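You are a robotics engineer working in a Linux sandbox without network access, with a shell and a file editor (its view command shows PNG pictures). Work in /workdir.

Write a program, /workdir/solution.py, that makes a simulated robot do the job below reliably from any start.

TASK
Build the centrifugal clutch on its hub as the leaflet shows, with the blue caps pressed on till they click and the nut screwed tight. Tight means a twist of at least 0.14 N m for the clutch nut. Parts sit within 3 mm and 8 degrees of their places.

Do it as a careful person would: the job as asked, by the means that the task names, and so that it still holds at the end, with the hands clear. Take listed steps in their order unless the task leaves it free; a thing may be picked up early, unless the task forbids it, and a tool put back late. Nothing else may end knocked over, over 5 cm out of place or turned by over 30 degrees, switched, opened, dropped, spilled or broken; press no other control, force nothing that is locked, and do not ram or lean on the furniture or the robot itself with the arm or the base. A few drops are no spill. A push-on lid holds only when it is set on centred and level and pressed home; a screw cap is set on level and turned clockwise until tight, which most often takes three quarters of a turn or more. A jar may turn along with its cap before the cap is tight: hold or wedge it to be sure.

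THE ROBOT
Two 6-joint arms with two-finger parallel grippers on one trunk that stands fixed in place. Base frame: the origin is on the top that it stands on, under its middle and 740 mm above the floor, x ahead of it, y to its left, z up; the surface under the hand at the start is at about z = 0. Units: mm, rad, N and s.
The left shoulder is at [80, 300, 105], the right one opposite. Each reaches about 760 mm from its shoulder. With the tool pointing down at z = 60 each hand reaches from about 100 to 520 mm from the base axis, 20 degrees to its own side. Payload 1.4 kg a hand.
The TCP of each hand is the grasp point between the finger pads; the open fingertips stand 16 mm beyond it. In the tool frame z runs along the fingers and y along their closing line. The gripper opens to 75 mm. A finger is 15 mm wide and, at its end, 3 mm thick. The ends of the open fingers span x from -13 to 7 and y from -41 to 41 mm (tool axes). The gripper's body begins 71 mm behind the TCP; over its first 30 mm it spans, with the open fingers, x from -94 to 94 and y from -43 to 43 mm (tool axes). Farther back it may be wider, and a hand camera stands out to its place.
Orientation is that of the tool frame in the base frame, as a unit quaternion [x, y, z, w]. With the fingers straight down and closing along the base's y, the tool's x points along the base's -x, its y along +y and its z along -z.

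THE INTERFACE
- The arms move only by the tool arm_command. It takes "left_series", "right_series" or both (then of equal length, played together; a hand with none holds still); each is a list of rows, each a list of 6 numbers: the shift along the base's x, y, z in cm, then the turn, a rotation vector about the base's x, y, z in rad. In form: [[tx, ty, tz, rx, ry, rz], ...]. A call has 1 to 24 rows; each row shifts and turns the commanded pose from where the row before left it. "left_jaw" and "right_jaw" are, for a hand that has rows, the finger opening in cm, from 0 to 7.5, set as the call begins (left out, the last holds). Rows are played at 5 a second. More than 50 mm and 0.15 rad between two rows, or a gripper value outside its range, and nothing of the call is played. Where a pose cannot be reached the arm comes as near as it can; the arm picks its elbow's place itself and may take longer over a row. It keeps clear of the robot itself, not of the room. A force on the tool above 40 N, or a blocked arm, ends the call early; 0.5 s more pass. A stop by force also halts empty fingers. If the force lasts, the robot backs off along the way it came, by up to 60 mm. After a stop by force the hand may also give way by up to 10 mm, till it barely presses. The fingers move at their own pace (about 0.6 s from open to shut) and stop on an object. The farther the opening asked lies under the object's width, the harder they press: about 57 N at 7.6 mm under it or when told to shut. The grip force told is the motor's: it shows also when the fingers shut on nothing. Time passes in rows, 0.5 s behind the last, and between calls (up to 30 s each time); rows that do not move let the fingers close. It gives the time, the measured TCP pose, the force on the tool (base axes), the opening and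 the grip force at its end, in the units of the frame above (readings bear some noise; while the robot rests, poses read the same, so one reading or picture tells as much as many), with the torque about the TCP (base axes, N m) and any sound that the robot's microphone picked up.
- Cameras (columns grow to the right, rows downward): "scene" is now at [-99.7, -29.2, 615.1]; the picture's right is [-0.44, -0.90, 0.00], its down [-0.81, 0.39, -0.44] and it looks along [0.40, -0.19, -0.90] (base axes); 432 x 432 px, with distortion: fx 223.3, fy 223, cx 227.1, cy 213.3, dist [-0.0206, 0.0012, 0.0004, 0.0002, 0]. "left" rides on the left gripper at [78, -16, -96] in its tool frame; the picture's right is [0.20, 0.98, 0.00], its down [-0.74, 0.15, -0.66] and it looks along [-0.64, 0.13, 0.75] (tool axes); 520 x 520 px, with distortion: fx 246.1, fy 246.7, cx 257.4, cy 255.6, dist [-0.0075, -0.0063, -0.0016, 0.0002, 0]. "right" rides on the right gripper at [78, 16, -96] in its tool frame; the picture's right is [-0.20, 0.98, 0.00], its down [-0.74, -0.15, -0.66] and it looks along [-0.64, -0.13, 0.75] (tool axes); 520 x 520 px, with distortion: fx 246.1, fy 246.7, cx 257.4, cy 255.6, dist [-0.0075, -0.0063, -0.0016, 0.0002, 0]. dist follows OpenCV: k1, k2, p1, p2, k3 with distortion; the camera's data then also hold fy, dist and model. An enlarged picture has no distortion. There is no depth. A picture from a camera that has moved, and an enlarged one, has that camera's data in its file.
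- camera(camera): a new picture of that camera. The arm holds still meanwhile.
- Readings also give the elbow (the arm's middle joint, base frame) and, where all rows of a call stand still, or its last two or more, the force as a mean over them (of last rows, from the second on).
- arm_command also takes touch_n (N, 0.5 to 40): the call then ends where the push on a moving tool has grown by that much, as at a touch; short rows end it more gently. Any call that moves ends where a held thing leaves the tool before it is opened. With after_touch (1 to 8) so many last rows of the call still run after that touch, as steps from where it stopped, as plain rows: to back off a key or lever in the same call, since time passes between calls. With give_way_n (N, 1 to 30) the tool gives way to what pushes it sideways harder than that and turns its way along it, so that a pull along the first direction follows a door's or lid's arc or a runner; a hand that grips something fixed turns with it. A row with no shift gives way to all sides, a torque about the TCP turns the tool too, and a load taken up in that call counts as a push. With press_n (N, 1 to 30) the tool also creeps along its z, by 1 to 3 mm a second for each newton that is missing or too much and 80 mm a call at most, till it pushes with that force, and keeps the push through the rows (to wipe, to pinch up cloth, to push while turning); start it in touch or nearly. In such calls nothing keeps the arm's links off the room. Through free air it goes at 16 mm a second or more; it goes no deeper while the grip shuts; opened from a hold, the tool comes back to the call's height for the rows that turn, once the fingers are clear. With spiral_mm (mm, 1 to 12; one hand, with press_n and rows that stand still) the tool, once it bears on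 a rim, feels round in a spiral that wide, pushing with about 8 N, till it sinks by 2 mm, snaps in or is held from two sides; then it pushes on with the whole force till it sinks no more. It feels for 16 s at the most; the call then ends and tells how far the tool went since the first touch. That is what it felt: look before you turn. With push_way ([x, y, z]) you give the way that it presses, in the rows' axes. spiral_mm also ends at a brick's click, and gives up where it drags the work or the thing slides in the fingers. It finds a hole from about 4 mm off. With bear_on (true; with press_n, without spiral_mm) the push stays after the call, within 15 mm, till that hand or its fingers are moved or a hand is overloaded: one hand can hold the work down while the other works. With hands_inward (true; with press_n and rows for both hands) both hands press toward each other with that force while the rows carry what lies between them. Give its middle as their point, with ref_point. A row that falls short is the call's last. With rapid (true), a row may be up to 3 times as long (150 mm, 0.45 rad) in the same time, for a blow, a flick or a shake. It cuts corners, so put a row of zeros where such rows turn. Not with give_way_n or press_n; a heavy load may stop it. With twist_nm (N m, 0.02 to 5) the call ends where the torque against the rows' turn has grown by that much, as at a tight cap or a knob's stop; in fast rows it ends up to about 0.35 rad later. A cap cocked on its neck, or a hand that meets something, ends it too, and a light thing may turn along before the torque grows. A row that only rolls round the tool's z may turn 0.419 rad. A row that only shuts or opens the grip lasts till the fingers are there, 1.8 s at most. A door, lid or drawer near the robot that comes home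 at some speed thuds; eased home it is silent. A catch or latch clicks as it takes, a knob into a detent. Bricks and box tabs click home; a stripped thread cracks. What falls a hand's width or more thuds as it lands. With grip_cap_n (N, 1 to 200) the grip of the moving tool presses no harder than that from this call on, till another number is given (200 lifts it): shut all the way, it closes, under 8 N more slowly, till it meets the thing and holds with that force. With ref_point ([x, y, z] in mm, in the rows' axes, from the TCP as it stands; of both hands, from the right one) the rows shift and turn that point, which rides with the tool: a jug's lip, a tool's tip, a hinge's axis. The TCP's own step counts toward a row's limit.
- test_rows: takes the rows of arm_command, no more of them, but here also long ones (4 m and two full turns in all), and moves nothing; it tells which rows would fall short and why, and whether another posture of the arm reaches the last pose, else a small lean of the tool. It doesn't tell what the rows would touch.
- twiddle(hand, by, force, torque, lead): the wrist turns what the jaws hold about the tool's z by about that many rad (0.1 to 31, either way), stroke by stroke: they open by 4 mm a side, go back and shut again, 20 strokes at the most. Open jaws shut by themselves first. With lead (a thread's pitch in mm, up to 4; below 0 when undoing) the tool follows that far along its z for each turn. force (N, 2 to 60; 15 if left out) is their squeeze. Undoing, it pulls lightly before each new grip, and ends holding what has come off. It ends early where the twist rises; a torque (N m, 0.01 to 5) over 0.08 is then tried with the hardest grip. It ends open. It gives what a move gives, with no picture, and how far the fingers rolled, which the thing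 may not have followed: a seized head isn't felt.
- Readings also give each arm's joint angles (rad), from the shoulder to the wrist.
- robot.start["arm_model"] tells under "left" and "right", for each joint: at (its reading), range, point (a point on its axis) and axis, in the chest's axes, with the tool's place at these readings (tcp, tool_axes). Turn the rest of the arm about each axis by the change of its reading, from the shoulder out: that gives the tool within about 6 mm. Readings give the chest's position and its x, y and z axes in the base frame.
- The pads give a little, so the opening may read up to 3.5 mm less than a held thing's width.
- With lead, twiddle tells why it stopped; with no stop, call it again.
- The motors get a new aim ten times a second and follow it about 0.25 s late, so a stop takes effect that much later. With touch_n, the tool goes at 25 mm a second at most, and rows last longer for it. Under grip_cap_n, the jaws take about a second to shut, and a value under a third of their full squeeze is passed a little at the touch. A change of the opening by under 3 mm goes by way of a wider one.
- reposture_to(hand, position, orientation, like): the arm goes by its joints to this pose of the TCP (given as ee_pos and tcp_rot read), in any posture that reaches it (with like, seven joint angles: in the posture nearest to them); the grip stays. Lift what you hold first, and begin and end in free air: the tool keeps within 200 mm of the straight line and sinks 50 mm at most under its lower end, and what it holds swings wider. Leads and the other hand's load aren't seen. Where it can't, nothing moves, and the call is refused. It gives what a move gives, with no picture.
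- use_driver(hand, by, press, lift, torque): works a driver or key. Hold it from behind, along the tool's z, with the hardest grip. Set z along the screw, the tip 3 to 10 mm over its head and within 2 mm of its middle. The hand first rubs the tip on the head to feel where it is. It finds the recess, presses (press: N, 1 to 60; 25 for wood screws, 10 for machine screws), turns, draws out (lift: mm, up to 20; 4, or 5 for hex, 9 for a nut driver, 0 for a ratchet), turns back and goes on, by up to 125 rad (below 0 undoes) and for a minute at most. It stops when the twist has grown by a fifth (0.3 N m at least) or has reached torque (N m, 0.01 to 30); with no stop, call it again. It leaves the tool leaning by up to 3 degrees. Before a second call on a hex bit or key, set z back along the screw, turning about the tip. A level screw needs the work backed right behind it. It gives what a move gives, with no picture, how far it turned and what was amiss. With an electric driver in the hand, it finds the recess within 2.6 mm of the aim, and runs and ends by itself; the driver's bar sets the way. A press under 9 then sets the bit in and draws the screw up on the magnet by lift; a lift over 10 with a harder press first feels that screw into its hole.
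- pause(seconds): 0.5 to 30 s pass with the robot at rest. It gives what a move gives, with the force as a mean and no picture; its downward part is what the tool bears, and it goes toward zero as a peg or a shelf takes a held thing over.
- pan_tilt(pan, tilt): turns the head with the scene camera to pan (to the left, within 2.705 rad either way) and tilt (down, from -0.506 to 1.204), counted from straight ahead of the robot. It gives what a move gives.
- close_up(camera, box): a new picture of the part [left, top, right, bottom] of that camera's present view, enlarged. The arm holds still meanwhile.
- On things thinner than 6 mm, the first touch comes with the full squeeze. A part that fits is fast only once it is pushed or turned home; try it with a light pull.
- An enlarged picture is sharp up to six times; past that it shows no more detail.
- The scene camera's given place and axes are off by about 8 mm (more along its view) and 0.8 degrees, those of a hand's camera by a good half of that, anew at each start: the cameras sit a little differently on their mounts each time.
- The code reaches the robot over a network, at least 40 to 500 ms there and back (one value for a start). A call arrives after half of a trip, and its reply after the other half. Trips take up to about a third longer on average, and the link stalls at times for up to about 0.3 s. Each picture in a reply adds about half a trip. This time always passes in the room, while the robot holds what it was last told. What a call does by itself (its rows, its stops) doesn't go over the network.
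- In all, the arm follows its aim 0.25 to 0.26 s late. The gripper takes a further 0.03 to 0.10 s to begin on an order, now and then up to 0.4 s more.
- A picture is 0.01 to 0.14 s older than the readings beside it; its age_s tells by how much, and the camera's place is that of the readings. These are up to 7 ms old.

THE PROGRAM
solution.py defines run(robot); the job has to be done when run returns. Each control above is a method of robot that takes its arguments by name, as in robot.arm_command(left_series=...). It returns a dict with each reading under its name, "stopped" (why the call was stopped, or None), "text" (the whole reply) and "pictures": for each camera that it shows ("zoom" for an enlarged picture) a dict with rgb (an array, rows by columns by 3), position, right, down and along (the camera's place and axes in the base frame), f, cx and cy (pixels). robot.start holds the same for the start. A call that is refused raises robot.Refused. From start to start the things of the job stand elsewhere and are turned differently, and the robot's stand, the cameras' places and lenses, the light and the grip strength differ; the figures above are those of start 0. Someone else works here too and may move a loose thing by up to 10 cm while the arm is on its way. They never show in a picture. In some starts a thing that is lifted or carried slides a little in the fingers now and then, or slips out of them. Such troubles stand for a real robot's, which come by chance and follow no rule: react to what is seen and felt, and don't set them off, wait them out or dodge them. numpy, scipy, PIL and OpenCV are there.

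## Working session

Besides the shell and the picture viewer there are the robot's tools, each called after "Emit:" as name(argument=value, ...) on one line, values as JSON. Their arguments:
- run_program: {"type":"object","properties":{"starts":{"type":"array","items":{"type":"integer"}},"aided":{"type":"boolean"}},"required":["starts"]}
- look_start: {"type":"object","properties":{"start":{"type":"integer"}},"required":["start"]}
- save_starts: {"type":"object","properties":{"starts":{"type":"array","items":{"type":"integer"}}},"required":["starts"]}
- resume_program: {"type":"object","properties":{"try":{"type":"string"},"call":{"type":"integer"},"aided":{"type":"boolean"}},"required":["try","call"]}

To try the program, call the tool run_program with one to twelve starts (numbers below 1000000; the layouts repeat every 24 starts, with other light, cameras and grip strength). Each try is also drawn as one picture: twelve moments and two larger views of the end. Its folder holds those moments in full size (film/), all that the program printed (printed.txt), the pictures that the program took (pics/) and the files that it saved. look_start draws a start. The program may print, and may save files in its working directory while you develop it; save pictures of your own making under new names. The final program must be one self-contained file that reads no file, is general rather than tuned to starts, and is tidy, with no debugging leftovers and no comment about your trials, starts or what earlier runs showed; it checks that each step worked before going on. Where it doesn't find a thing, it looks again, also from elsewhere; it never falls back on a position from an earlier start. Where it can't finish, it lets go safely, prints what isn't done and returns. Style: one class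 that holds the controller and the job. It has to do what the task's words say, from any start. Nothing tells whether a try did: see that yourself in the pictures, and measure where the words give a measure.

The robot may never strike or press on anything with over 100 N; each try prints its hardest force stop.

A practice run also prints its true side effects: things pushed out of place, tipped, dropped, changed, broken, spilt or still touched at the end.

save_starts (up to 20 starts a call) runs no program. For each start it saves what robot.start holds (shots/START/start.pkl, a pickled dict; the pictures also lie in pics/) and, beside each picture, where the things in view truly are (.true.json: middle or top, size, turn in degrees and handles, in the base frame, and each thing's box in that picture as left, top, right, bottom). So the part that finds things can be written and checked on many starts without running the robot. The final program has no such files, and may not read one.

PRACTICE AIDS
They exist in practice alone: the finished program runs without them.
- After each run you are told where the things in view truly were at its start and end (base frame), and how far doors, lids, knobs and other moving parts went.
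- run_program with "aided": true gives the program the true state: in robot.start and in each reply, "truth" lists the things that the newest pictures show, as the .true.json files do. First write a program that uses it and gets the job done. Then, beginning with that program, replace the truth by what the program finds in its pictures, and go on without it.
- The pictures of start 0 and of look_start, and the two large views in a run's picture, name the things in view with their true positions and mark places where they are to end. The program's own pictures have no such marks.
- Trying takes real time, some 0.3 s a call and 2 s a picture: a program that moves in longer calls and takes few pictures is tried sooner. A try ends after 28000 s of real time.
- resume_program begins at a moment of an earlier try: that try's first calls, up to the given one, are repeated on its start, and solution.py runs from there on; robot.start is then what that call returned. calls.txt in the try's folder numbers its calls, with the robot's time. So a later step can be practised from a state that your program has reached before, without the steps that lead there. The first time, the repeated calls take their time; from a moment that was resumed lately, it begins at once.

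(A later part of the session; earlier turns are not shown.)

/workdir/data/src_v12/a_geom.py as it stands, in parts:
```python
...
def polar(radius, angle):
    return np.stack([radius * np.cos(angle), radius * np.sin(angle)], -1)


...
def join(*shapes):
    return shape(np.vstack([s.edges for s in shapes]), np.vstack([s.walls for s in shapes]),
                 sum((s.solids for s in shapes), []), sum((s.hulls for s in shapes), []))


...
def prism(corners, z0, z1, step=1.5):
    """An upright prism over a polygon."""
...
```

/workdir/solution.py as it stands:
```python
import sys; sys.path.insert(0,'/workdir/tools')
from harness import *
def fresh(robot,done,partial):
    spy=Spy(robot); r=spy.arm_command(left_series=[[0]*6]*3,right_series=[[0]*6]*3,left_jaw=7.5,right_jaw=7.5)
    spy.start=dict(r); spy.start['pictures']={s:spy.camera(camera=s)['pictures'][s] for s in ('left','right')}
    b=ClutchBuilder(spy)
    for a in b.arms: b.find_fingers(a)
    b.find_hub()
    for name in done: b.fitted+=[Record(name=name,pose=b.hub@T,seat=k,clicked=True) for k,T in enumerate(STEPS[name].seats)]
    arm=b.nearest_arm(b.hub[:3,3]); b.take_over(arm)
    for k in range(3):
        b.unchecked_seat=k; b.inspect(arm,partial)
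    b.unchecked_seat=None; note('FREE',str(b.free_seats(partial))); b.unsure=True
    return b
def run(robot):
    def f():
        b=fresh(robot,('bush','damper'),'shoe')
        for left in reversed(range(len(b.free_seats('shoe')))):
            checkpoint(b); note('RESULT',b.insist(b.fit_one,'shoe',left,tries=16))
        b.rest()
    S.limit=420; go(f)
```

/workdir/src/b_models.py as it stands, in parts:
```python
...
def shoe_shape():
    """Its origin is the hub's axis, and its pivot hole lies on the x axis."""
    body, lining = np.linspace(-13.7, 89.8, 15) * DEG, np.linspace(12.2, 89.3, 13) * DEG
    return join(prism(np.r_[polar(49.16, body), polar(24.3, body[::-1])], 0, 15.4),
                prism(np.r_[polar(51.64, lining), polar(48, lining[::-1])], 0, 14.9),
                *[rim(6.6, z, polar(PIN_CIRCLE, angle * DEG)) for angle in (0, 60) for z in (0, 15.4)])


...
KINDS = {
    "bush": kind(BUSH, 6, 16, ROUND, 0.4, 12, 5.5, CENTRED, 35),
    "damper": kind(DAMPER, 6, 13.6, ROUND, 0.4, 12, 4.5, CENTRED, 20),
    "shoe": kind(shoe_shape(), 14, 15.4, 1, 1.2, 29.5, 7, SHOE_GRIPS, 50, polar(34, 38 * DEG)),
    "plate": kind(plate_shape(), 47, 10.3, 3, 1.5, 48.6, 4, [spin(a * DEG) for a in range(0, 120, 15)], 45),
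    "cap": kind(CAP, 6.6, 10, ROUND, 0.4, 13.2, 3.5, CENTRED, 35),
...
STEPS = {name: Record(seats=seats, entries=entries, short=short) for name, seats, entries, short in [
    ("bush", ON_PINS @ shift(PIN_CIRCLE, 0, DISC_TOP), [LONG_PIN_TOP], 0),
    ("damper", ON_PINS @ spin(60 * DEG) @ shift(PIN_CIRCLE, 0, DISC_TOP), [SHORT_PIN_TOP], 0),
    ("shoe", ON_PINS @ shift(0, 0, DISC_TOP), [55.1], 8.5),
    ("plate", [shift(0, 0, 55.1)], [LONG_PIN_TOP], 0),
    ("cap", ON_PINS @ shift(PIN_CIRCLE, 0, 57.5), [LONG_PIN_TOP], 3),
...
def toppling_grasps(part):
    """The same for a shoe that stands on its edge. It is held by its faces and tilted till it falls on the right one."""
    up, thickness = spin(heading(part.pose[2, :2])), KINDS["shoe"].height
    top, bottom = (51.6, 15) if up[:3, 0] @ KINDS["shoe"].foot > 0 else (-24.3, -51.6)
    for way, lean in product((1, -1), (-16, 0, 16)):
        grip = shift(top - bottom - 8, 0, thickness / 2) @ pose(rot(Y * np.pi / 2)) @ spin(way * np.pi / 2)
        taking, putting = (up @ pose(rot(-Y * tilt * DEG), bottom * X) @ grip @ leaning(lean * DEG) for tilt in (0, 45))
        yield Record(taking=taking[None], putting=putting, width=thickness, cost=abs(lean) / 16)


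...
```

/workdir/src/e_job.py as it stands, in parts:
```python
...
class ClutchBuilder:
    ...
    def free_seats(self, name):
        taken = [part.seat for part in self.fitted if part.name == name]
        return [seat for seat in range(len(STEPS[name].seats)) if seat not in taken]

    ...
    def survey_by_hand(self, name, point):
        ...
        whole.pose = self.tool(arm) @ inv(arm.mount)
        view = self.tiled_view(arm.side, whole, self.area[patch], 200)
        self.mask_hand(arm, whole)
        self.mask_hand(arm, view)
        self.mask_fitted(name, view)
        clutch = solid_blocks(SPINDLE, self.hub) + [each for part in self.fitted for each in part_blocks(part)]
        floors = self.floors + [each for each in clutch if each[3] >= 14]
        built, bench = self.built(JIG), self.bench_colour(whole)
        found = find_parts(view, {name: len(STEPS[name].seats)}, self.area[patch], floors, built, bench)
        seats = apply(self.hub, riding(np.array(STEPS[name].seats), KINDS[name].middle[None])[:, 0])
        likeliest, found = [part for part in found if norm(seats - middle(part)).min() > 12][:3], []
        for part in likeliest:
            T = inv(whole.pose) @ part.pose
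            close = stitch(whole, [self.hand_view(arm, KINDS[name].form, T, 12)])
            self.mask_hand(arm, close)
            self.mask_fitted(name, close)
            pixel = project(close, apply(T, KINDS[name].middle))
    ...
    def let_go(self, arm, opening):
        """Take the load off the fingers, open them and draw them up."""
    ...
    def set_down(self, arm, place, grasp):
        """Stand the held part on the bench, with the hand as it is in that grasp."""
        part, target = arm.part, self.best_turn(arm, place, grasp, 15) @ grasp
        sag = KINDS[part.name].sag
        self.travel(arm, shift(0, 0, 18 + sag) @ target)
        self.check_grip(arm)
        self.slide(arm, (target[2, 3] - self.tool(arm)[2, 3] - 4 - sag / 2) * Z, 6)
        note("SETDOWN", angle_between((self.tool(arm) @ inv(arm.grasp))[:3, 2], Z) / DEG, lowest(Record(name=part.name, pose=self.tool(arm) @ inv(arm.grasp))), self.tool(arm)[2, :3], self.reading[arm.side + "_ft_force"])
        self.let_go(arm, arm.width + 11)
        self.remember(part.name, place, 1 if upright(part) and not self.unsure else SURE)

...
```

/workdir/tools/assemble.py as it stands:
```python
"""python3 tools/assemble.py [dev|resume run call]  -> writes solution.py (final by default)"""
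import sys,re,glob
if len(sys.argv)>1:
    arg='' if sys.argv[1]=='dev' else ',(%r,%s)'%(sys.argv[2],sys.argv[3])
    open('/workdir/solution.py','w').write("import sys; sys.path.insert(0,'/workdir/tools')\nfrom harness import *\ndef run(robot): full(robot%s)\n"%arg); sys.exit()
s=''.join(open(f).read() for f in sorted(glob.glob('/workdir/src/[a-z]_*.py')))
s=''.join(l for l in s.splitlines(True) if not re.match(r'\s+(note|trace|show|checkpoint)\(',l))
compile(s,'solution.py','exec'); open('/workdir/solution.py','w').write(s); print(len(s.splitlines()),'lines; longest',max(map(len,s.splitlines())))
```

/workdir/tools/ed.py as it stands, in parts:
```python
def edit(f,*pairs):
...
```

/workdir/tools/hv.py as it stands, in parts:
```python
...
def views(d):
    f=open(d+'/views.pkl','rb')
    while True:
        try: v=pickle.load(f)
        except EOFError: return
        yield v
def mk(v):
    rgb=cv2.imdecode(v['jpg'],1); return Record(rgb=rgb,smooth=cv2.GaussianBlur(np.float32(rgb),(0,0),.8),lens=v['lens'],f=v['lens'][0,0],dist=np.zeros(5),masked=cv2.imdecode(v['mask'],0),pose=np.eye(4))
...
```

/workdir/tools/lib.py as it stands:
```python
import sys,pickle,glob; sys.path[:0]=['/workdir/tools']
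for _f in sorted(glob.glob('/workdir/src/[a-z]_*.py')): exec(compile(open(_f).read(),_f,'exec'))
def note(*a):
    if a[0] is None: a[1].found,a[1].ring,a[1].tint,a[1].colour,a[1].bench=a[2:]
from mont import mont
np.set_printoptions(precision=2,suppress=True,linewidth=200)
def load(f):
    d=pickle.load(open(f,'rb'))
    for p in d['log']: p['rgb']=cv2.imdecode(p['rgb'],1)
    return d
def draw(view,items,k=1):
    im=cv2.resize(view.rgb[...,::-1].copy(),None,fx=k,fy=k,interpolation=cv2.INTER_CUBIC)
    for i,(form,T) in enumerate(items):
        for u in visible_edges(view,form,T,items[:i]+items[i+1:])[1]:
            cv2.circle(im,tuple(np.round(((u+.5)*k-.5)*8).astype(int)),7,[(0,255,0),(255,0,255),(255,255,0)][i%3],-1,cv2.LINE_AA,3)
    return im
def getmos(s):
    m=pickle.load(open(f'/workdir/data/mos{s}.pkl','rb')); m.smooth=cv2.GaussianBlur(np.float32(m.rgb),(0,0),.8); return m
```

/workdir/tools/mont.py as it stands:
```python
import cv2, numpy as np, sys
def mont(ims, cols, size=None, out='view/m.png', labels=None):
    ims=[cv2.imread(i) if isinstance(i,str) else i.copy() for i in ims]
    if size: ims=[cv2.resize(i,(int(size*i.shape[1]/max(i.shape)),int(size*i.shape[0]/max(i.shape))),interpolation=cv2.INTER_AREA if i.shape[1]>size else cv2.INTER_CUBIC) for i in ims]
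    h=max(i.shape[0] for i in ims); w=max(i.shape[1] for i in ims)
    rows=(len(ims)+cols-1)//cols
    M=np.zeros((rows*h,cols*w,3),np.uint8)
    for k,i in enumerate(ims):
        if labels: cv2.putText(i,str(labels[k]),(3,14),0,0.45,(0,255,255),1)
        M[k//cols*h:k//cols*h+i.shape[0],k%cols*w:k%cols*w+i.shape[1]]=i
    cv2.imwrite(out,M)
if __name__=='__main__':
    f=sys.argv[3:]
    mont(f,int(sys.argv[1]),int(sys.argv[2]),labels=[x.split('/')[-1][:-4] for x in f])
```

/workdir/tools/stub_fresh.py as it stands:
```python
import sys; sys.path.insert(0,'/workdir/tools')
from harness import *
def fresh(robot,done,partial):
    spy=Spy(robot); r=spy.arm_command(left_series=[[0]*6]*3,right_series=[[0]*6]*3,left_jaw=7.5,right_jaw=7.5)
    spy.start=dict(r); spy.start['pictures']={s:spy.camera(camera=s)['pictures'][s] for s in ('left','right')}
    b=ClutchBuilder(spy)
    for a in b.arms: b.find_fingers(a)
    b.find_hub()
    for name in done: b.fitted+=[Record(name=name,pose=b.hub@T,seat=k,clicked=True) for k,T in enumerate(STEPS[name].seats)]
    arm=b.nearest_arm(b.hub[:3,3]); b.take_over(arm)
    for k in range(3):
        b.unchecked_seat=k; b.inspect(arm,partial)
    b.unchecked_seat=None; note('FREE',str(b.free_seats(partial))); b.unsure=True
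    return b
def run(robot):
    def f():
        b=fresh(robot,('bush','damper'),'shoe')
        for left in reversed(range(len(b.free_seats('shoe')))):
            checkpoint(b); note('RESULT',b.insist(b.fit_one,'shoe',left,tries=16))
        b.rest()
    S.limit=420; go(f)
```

```bash
cd /workdir; cut -c1-170 runs/067_start329/trace.txt | tail -60
```

```text
100 lag [-1.8 0.8 -1.2 0.7 0.3 -0.3]
106 close shoe 0.76 90 -> 0.68 90 0.74 1.00 1.00 0.31
106 SURVEY 9 shoe 0.76Th
106 PLAN shoe inf 5.18
107 lag [-0.2 -0.5 -0.4 -0.1 0.2 0.4]
108 sight 5.6 0.74 0.96 [1.4 2.5 0.3 0.3 -0.4 0.6]
109 ends 0.70 0.64
111 sight 2.3 0.66 0.85 [0.2 -0.3 -0.1 -0.0 -0.3 0.0]
113 pick shoe [0.3 -0.4 0.1 0.1 -0.5 0.1]
114 grip 15.20 54.00
116 load 0.72 0.51 [-0.3 0.2 -0.7 0.1 -0.6 -0.4]
117 TEXT test_rows every row is in reach
118 lag [0.9 7.2 0.3 -1.7 -0.7 0.1]
119 SETDOWN 45.73 -0.69 [-0.0 -0.7 -0.7] [-0.1 -0.4 0.6]
122 lag [-1.4 -4.8 0.1 1.2 0.5 -0.1]
123 lag [-0.4 -0.8 1.9 0.4 0.1 -0.3]
124 lag [-0.0 1.1 -4.0 -0.4 -0.7 0.2]
131 close shoe 0.84 90 -> 0.76 90 0.76 1.00 1.00 0.00
131 SURVEY 9 shoe 0.84Th
131 PLAN shoe inf 5.31
132 lag [4.8 0.9 0.8 0.3 0.9 -0.1]
133 lag [0.9 1.2 -3.6 0.1 -0.3 0.2]
134 sight 5.2 0.83 0.90 [2.3 0.9 4.6 -0.1 0.0 0.0]
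135 ends 0.79 0.73
137 sight 1.7 0.64 0.85 [0.5 1.5 0.1 -0.4 0.6 0.8]
140 pick shoe [0.4 -0.3 0.4 -0.1 0.4 0.1]
141 grip 15.20 52.60
143 load 0.71 0.53 [-2.0 -2.1 -1.0 0.6 -1.0 -0.7]
144 lag [-0.0 2.5 2.7 -1.6 0.1 0.1]
145 SETDOWN 45.23 -1.55 [-0.0 -0.7 -0.7] [-0.3 -0.3 0.4]
148 lag [0.4 0.9 1.0 0.5 -0.1 -0.2]
149 lag [0.9 -0.6 -2.6 1.0 0.0 0.2]
156 close shoe 0.94 0 -> 0.86 0 0.86 1.00 1.00 0.07
157 close shoe 0.65 90 ->
157 SURVEY 9 shoe 0.94h ~shoe 0.65Th
157 PLAN shoe 3.70 3.70
158 lag [1.7 -1.1 0.2 -0.3 0.3 -0.3]
159 lag [1.0 -0.8 -5.1 -0.3 0.0 -0.1]
160 sight 5.4 0.91 1.00 [-1.4 -3.0 2.8 -0.6 1.0 -0.1]
161 ends 0.89 0.52
163 sight 2.0 0.88 1.00 [0.5 -0.2 -0.1 0.1 0.0 -0.1]
164 pick shoe [-0.6 0.1 0.4 0.4 -0.3 0.1]
165 grip 29.20 45.10
167 load 0.88 0.89 [0.0 0.4 1.5 -0.7 0.4 -0.9]
168 lag [1.3 0.7 2.1 0.2 -0.2 -0.1]
169 load 0.83 0.88 [0.3 -1.6 -0.3 -5.0 -0.5 -0.6]
170 sight 1.7 0.84 0.54 [1.2 -0.4 1.2 -0.7 -0.3 0.0]
172 load 0.87 0.88 [0.1 -0.1 0.1 -0.1 -0.1 0.0]
173 sight 1.0 0.81 0.46 [-0.0 0.3 0.8 -0.4 0.1 -0.0]
175 settled [-0.3 -0.2 -0.6 -0.5 0.1 -0.2]
176 lowered 51.10 52.28 [2.6 0.5 5.6] 28.50
177 lowered 51.10 46.65 [3.6 0.6 2.5] 28.50
178 lowered 47.60 46.29 [5.3 -0.8 6.4] 28.50
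181 lag [0.4 -0.2 2.3 0.1 -0.1 0.1]
182 sight 0.9 0.81 0.54 [0.3 0.7 0.4 -0.1 -0.1 0.1]
183 sight 2.5 0.87 0.85 [0.0 1.2 -0.2 0.4 0.1 -0.1]
183 INSPECT shoe [1.1 0.2 -0.1] 0.37
183 RESULT True
184 lag [-0.8 0.2 1.2 0.2 0.1 0.1]
184 END t=792 09:16:50 {'arm_command': 125, 'camera': 9, 'close_up': 110, 'pan_tilt': 0, 'test_rows': 0}
```

View /workdir/runs/067_start329/film.png

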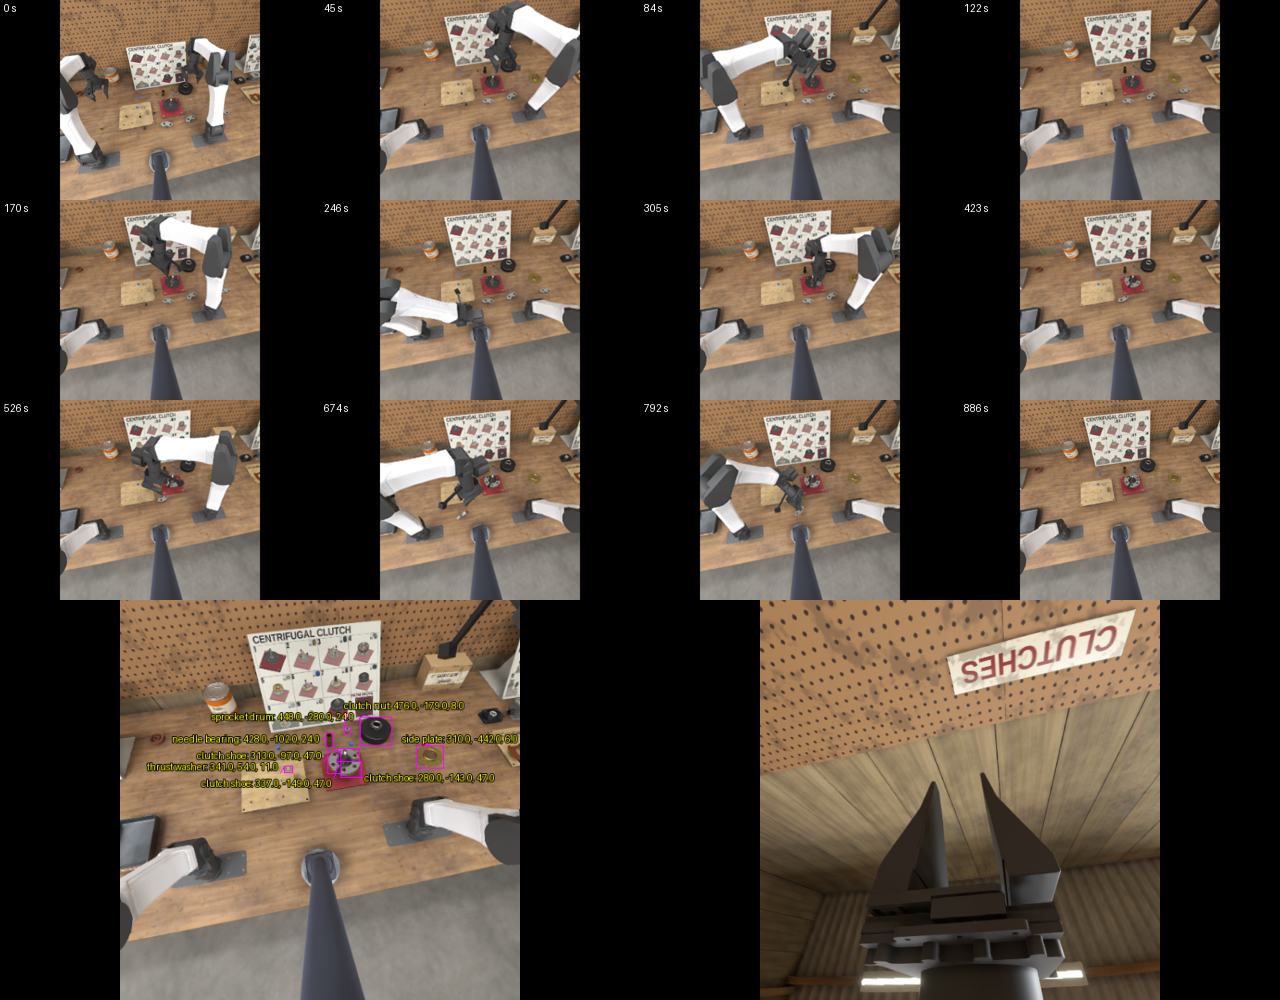

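```bash
cd /workdir && cut -c1-200 runs/067_start329/trace.txt | grep -v " lag" | head -42; cd runs/067_start329; ls -l --time-style=+%M:%S t0*.jpg | awk '{printf "%s %s; ", substr($7,2,4), $6}'; cd ../..; python3 tools/mont.py 4 380 runs/067_start329/t0{106,111,116,131}.jpg; uptime
```

```text
4 fingers 0.84 0.99 [-1.6 -1.1 -4.0 -0.2 -0.0 0.2]
5 fingers 0.82 1.00 [-4.9 -0.8 1.4 0.2 0.0 -0.3]
17 jig 0.78 0.98 [0.0 0.0 0.0 0.0 0.0 0.0]
19 sight 20.2 0.73 0.96 [16.7 7.3 5.3 -2.5 -4.1 0.7]
20 sight 0.5 0.77 0.76 [0.7 0.0 0.5 0.0 -0.0 -0.0]
21 sight 2.5 0.88 0.71 [1.2 1.1 -0.3 -0.2 -0.1 -0.3]
21 INSPECT shoe [0.3 1.5 -0.4] 0.22
22 sight 0.3 0.84 0.68 [0.2 -0.0 0.2 -0.0 -0.0 0.0]
23 sight 2.5 0.92 0.92 [0.4 0.4 -0.1 -0.5 0.3 -0.4]
23 INSPECT shoe [-0.7 -0.1 -0.4] 0.57
24 sight 0.3 0.82 0.63 [0.1 -0.0 0.1 -0.0 0.0 0.0]
25 sight 2.5 0.37 0.61 [0.0 -4.3 -7.2 -2.5 0.8 1.3]
26 sight 2.5 0.36 0.62 [-0.1 -4.9 -8.0 -3.1 0.9 1.1]
26 FREE [2]
26 CK t=293 clock 445.60
50 SURVEY 9 shoe 0.86T
58 close shoe 0.88 180 -> 0.78 180 0.78 1.00 1.00 0.00
58 SURVEY 9 shoe 0.88Th
58 PLAN shoe inf 6.04
60 sight 5.5 0.81 1.00 [1.9 0.8 -2.2 0.4 -0.1 -0.0]
61 ends 0.77 0.63
63 sight 2.3 0.75 1.00 [0.2 0.7 -0.1 0.1 -0.1 -0.0]
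65 pick shoe [-0.3 -0.2 -0.3 -0.1 -0.0 -0.2]
66 grip 29.80 44.30
68 load 0.72 0.89 [-1.1 1.4 -1.2 -0.2 -0.1 -1.6]
70 SETDOWN 179.45 1.77 [-0.0 -0.0 -1.0] [0.5 0.3 4.6]
80 close shoe 0.82 180 -> 0.75 180 0.75 1.00 1.00 0.00
80 SURVEY 9 shoe 0.82Th
80 PLAN shoe inf 4.84
83 sight 18.4 0.79 0.77 [-4.1 0.2 5.0 -1.4 -1.0 -2.1]
83 PLAN shoe inf 4.83
85 sight 5.6 0.67 1.00 [-2.7 0.9 0.4 -0.7 0.6 -0.4]
86 ends 0.64 0.60
88 sight 2.4 0.63 0.92 [0.5 1.7 -0.3 -0.0 -0.2 0.5]
91 pick shoe [1.3 -0.0 1.2 -0.2 -0.2 -0.2]
92 grip 28.80 45.30
94 load 0.68 0.72 [0.2 2.2 -1.4 0.5 0.1 -2.3]
96 SETDOWN 92.34 -2.07 [0.7 -0.1 -0.7] [-0.5 0.0 2.0]
106 close shoe 0.76 90 -> 0.68 90 0.74 1.00 1.00 0.31
106 SURVEY 9 shoe 0.76Th
106 PLAN shoe inf 5.18
108 sight 5.6 0.74 0.96 [1.4 2.5 0.3 0.3 -0.4 0.6]
0004 08:08; 0005 08:09; 0017 08:19; 0019 08:25; 0020 08:26; 0021 08:27; 0022 08:28; 0023 08:29; 0024 08:29; 0025 08:30; 0026 08:31; 0050 09:06; 0058 10:08; 0060 10:16; 0063 10:19; 0068 10:23; 0080 11:22; 0083 11:33; 0085 11:41; 0088 11:43; 0094 11:48; 0106 12:51; 0108 13:05; 0111 13:07; 0116 13:11; 0131 14:18; 0134 14:40; 0137 14:44; 0143 14:50; 0156 16:06; 0157 16:11; 0160 16:18; 0163 16:21; 0167 16:24; 0169 16:29; 0170 16:30; 0172 16:33; 0173 16:34; 0182 16:47; 0183 16:48;  09:17:24 up 19:13,  0 users,  load average: 0.25, 0.43, 0.43
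```

View /workdir/view/m.png

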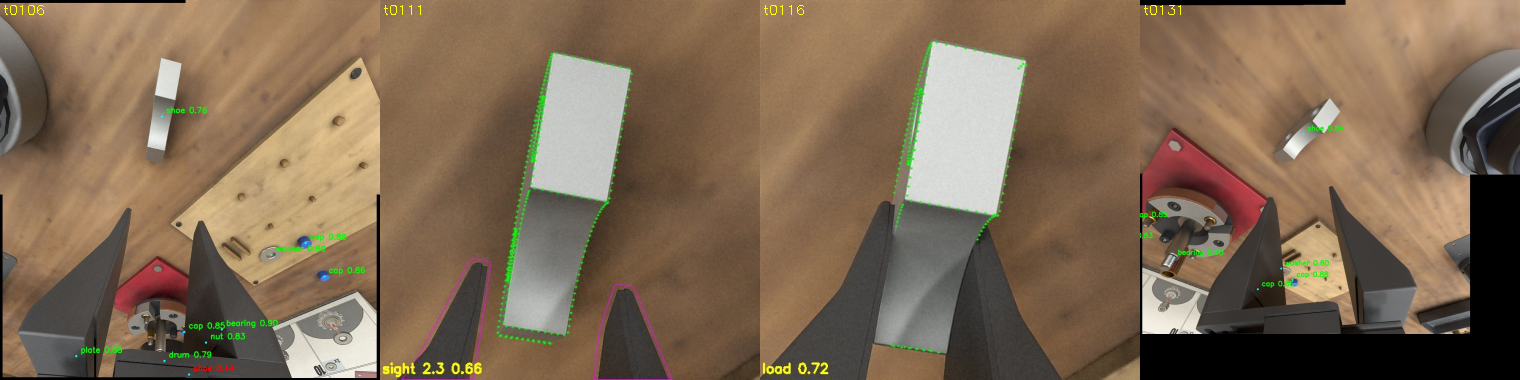

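```bash
cd /workdir && cat > tools/shoefit.py <<'EOF'
from hv import *
V=[(w['call'],mk(w),w['found'].pose) for w in views('runs/067_start329') if w['name']=='shoe' and w['tag'].startswith('sight') and w['found'].score>.5 and w['call']>50]
V+=[(0,mk(w),w['found'].pose) for w in views('runs/060_start300') if w['name']=='shoe' and w['tag'].startswith('sight') and w['found'].score>.5][:6]
print([c for c,_,_ in V])
def form(b0,l0,r,l1=14.9):
    body, lining = np.linspace(-13.7, 89.8, 15) * DEG, np.linspace(12.2, 89.3, 13) * DEG
    return join(prism(np.r_[polar(49.16, body), polar(24.3, body[::-1])], b0, 15.4),prism(np.r_[polar(51.64, lining), polar(48, lining[::-1])], l0, l1),*[rim(rr, z, polar(PIN_CIRCLE, angle * DEG)) for angle in (0, 60) for z,rr in ((b0,r), (15.4,6.6))])
for a in [(0,0,6.6),(0,.5,6.6),(0,1,6.6),(-.5,0,6.6),(0,.5,6.3),(0,.5,6.9),(.5,1,6.6)]:
    F=form(*a); s=np.array([fit(v,F,T,[2,2,2,.03,.03,.05],4).score for _,v,T in V]); print(a,s,'%.3f'%s.mean())
EOF
python3 tools/shoefit.py
```

```text
[60, 63, 85, 88, 108, 111, 134, 137, 160, 163, 183, 0, 0, 0, 0, 0, 0]
(0, 0, 6.6) [0.81 0.75 0.67 0.63 0.74 0.66 0.83 0.64 0.91 0.88 0.84 0.9  0.86 0.86 0.91 0.89 0.83] 0.801
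(0, 0.5, 6.6) [0.92 0.87 0.76 0.68 0.74 0.66 0.83 0.64 0.91 0.88 0.84 0.91 0.87 0.87 0.91 0.89 0.83] 0.824
(0, 1, 6.6) [0.91 0.87 0.74 0.69 0.74 0.66 0.83 0.64 0.9  0.87 0.84 0.89 0.83 0.85 0.91 0.88 0.82] 0.816
(-0.5, 0, 6.6) [0.91 0.85 0.71 0.4  0.58 0.58 0.64 0.4  0.9  0.86 0.85 0.86 0.83 0.82 0.89 0.85 0.83] 0.752
(0, 0.5, 6.3) [0.77 0.73 0.76 0.67 0.74 0.66 0.83 0.64 0.91 0.88 0.84 0.91 0.87 0.87 0.91 0.89 0.83] 0.807
(0, 0.5, 6.9) [0.84 0.81 0.67 0.69 0.74 0.66 0.83 0.64 0.91 0.88 0.84 0.91 0.87 0.87 0.91 0.89 0.83] 0.810
(0.5, 1, 6.6) [0.92 0.88 0.79 0.71 0.78 0.72 0.8  0.68 0.9  0.85 0.8  0.92 0.89 0.89 0.9  0.87 0.8 ] 0.828
```

```bash
cd /workdir && python3 - <<'EOF'
import sys; sys.path.insert(0,'/workdir/tools')
from ed import edit
edit('src/b_models.py','polar(48, lining[::-1])], 0, 14.9)','polar(48, lining[::-1])], 0.5, 14.9)',
'''It is held by its faces and tilted till it falls on the right one."""''','''Held by its faces, it is tilted to fall on the right one."""''')
edit('src/e_job.py','{name: len(STEPS[name].seats)}','{name: len(self.free_seats(name))}',
'''        self.let_go(arm, arm.width + 11)
        self.remember''','''        self.let_go(arm, max(arm.width, KINDS[part.name].width) + 11)
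        self.remember''')
EOF
head -3 runs/066_start334/printed.txt | cut -c1-150; awk '$1>=470 && $1<=500 {printf "%s %s %s; ", $1,$2,$4}' runs/066_start334/calls.txt; ls runs/066_start334/pics | grep png | sort -n | awk -F_ '$1>=510 && $1<=545' | tr '\n' ' '
sed -e "s/fresh(robot,('bush','damper'),'shoe')/fresh(robot,('bush','damper','shoe','plate'),'cap')/" -e "s/free_seats('shoe')/free_seats('cap')/" -e "s/b.fit_one,'shoe',left,tries=16))/b.fit_one,'cap',left,tries=16)); note('PRESS',b.insist(b.press_cap,b.fitted[-1],tries=3))/" tools/stub_fresh.py > solution.py; tail -8 solution.py
```

```text
Trying again: the damper is not where it was seen.
Trying again: the cap is not seen on its seat.
Trying again: no cap is to be seen.
470 562.5 close_up; 471 563.8 arm_command; 472 564.5 arm_command; 473 565.7 arm_command; 474 567.1 arm_command; 475 567.2 close_up; 476 570.9 arm_command; 477 570.9 close_up; 478 572.7 arm_command; 479 572.8 close_up; 480 572.9 close_up; 481 573.8 arm_command; 482 575.2 arm_command; 483 576.2 arm_command; 484 577.0 arm_command; 485 578.1 arm_command; 486 579.7 arm_command; 487 579.8 close_up; 488 580.0 close_up; 489 580.9 arm_command; 490 582.5 arm_command; 491 584.7 arm_command; 492 584.8 close_up; 493 585.0 close_up; 494 589.1 arm_command; 495 589.2 camera; 496 589.3 close_up; 497 589.4 close_up; 498 589.5 close_up; 499 589.6 close_up; 500 589.7 close_up; 510_zoom.png 516_zoom.png 518_zoom.png 520_zoom.png 521_zoom.png 528_zoom.png 529_zoom.png 533_zoom.png 534_zoom.png 536_scene.png 537_zoom.png 538_zoom.png 539_zoom.png 540_zoom.png 541_zoom.png 542_zoom.png 543_zoom.png 544_zoom.png 545_zoom.png     return b
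def run(robot):
    def f():
        b=fresh(robot,('bush','damper','shoe','plate'),'cap')
        for left in reversed(range(len(b.free_seats('cap')))):
            checkpoint(b); note('RESULT',b.insist(b.fit_one,'cap',left,tries=16)); note('PRESS',b.insist(b.press_cap,b.fitted[-1],tries=3))
        b.rest()
    S.limit=420; go(f)
```

Emit:
resume_program(try="066_start334", call=494)

```text
start 334: the program ran to its end; ended at 665 s after 73 calls; force stops 0; side effects: none; picture: runs/068_start334/film.png
truly, at the start (base frame, mm): clutch shoe middle [165.0, -275.0, 8.0], turned -154.0 degrees; rubber damper middle [338.0, 320.0, 7.0], turned 31.0 degrees; clutch shoe middle [464.0, -42.0, 8.0], turned -39.0 degrees; clutch shoe middle [415.0, -309.0, 8.0], turned -31.0 degrees; side plate middle [287.0, -564.0, 6.0], turned -31.0 degrees; needle bearing middle [311.0, 79.0, 33.0], turned 167.0 degrees; sprocket drum middle [447.0, -447.0, 24.0], turned 49.0 degrees; thrust washer middle [298.0, 30.0, 19.0], turned -90.0 degrees; clutch nut middle [152.0, -39.0, 8.0], turned -43.0 degrees; hand cleaner tin middle [665.0, 270.0, 50.0], turned -100.0 degrees; rusty recoil spring middle [570.0, 520.0, 7.0], turned -90.0 degrees; clutch leaflet middle [626.0, -91.0, 133.0], turned -90.0 degrees; scrap tray middle [170.0, 515.0, 14.0], turned -90.0 degrees; gasket set carton middle [675.0, -630.0, 55.0], turned -94.0 degrees
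truly, at the end (base frame, mm): clutch shoe middle [336.0, -149.0, 47.0], turned -90.0 degrees; clutch shoe middle [280.0, -144.0, 47.0], turned 150.0 degrees; clutch shoe middle [313.0, -97.0, 47.0], turned 28.0 degrees; side plate middle [310.0, -129.0, 61.0], turned 30.0 degrees; needle bearing middle [311.0, 79.0, 33.0], turned 167.0 degrees; sprocket drum middle [447.0, -447.0, 24.0], turned 49.0 degrees; thrust washer middle [298.0, 30.0, 19.0], turned -90.0 degrees; blue retaining cap middle [274.0, -120.0, 63.0], turned -166.0 degrees; blue retaining cap middle [319.0, -166.0, 63.0], turned 110.0 degrees; blue retaining cap middle [337.0, -104.0, 63.0], turned -140.0 degrees; clutch nut middle [152.0, -39.0, 8.0], turned -43.0 degrees
```

```bash
cd /workdir && cut -c1-150 runs/068_start334/trace.txt | grep -v " lag" | sed -n 4,50p; python3 tools/assemble.py && cp -r src data/src_v13 && cp solution.py data/solution_v13.py; awk 'length>120' solution.py
```

```text
17 sight 21.9 0.74 0.86 [-4.1 -3.7 -2.6 -0.7 1.3 -0.1]
18 sight 0.4 0.77 0.59 [0.4 0.1 -0.4 0.2 0.0 0.0]
19 sight 2.5 0.84 0.25 [0.2 -0.1 0.5 0.1 -0.4 -0.0]
19 INSPECT cap [0.2 0.1 0.5] 0.37
20 sight 0.3 0.78 0.55 [0.3 0.0 -0.3 0.1 -0.1 0.0]
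21 sight 2.5 0.94 1.00 [-0.0 0.1 0.5 -0.5 -0.4 0.0]
21 INSPECT cap [-0.0 -0.2 0.5] 0.63
22 sight 0.3 0.79 0.50 [0.2 0.0 -0.1 0.1 -0.1 0.0]
23 sight 2.5 0.46 1.00 [1.4 -1.8 4.4 -0.4 5.4 -0.0]
24 sight 2.5 0.90 1.00 [-0.5 -0.4 1.7 -0.9 20.9 0.0]
24 INSPECT cap [0.1 -1.3 3.4] 20.91
24 FREE [2]
24 CK t=376 clock 606.00
42 SURVEY 5 cap 1.00h
42 PLAN cap 1.38 1.38
44 sight 5.4 0.91 1.00 [-0.2 -1.6 -0.4 0.5 0.7 0.0]
45 ends 0.91 0.67
47 sight 2.4 0.89 1.00 [0.8 -0.3 -0.2 -0.0 0.3 -0.0]
49 pick cap [0.1 0.4 0.6 0.4 -0.1 -0.1]
50 grip 12.20 30.30
52 load 0.90 0.55 [-0.1 0.2 2.4 0.9 5.1 0.0]
54 sight 1.8 0.79 0.52 [-1.2 0.3 -1.0 0.3 -0.4 -0.1]
56 load 0.92 0.55 [-0.1 0.0 -0.0 0.1 0.2 -0.0]
57 sight 0.9 0.74 0.45 [-0.0 -0.5 0.4 -0.4 -0.7 -0.2]
59 settled [-0.2 -0.4 -0.6 0.4 -0.2 0.3]
60 lowered 61.90 59.07 [0.1 0.2 1.3] 12.20
61 lowered 60.50 58.97 [1.7 1.1 3.4] 12.20
65 sight 0.9 0.73 0.44 [-0.3 1.1 -0.0 -0.1 -0.2 0.1]
66 sight 2.5 0.89 1.00 [0.2 0.1 2.1 -0.9 -0.1 0.0]
66 INSPECT cap [0.2 -0.1 2.1] 0.88
66 RESULT True
68 sight 0.7 0.77 0.45 [-0.1 0.4 -0.2 0.2 0.0 0.1]
70 pressed [0.2 -0.1 2.0 -0.1 -0.3 -0.2] [2.8 0.3 6.3]
71 TEXT arm_command heard: snap
71 pressed [0.4 0.1 3.3 -0.2 -0.9 -0.1] [2.3 -0.3 8.3]
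72 PRESS True
73 END t=437 09:25:51 {'arm_command': 39, 'camera': 3, 'close_up': 20, 'pan_tilt': 1}
2004 lines; longest 120
```

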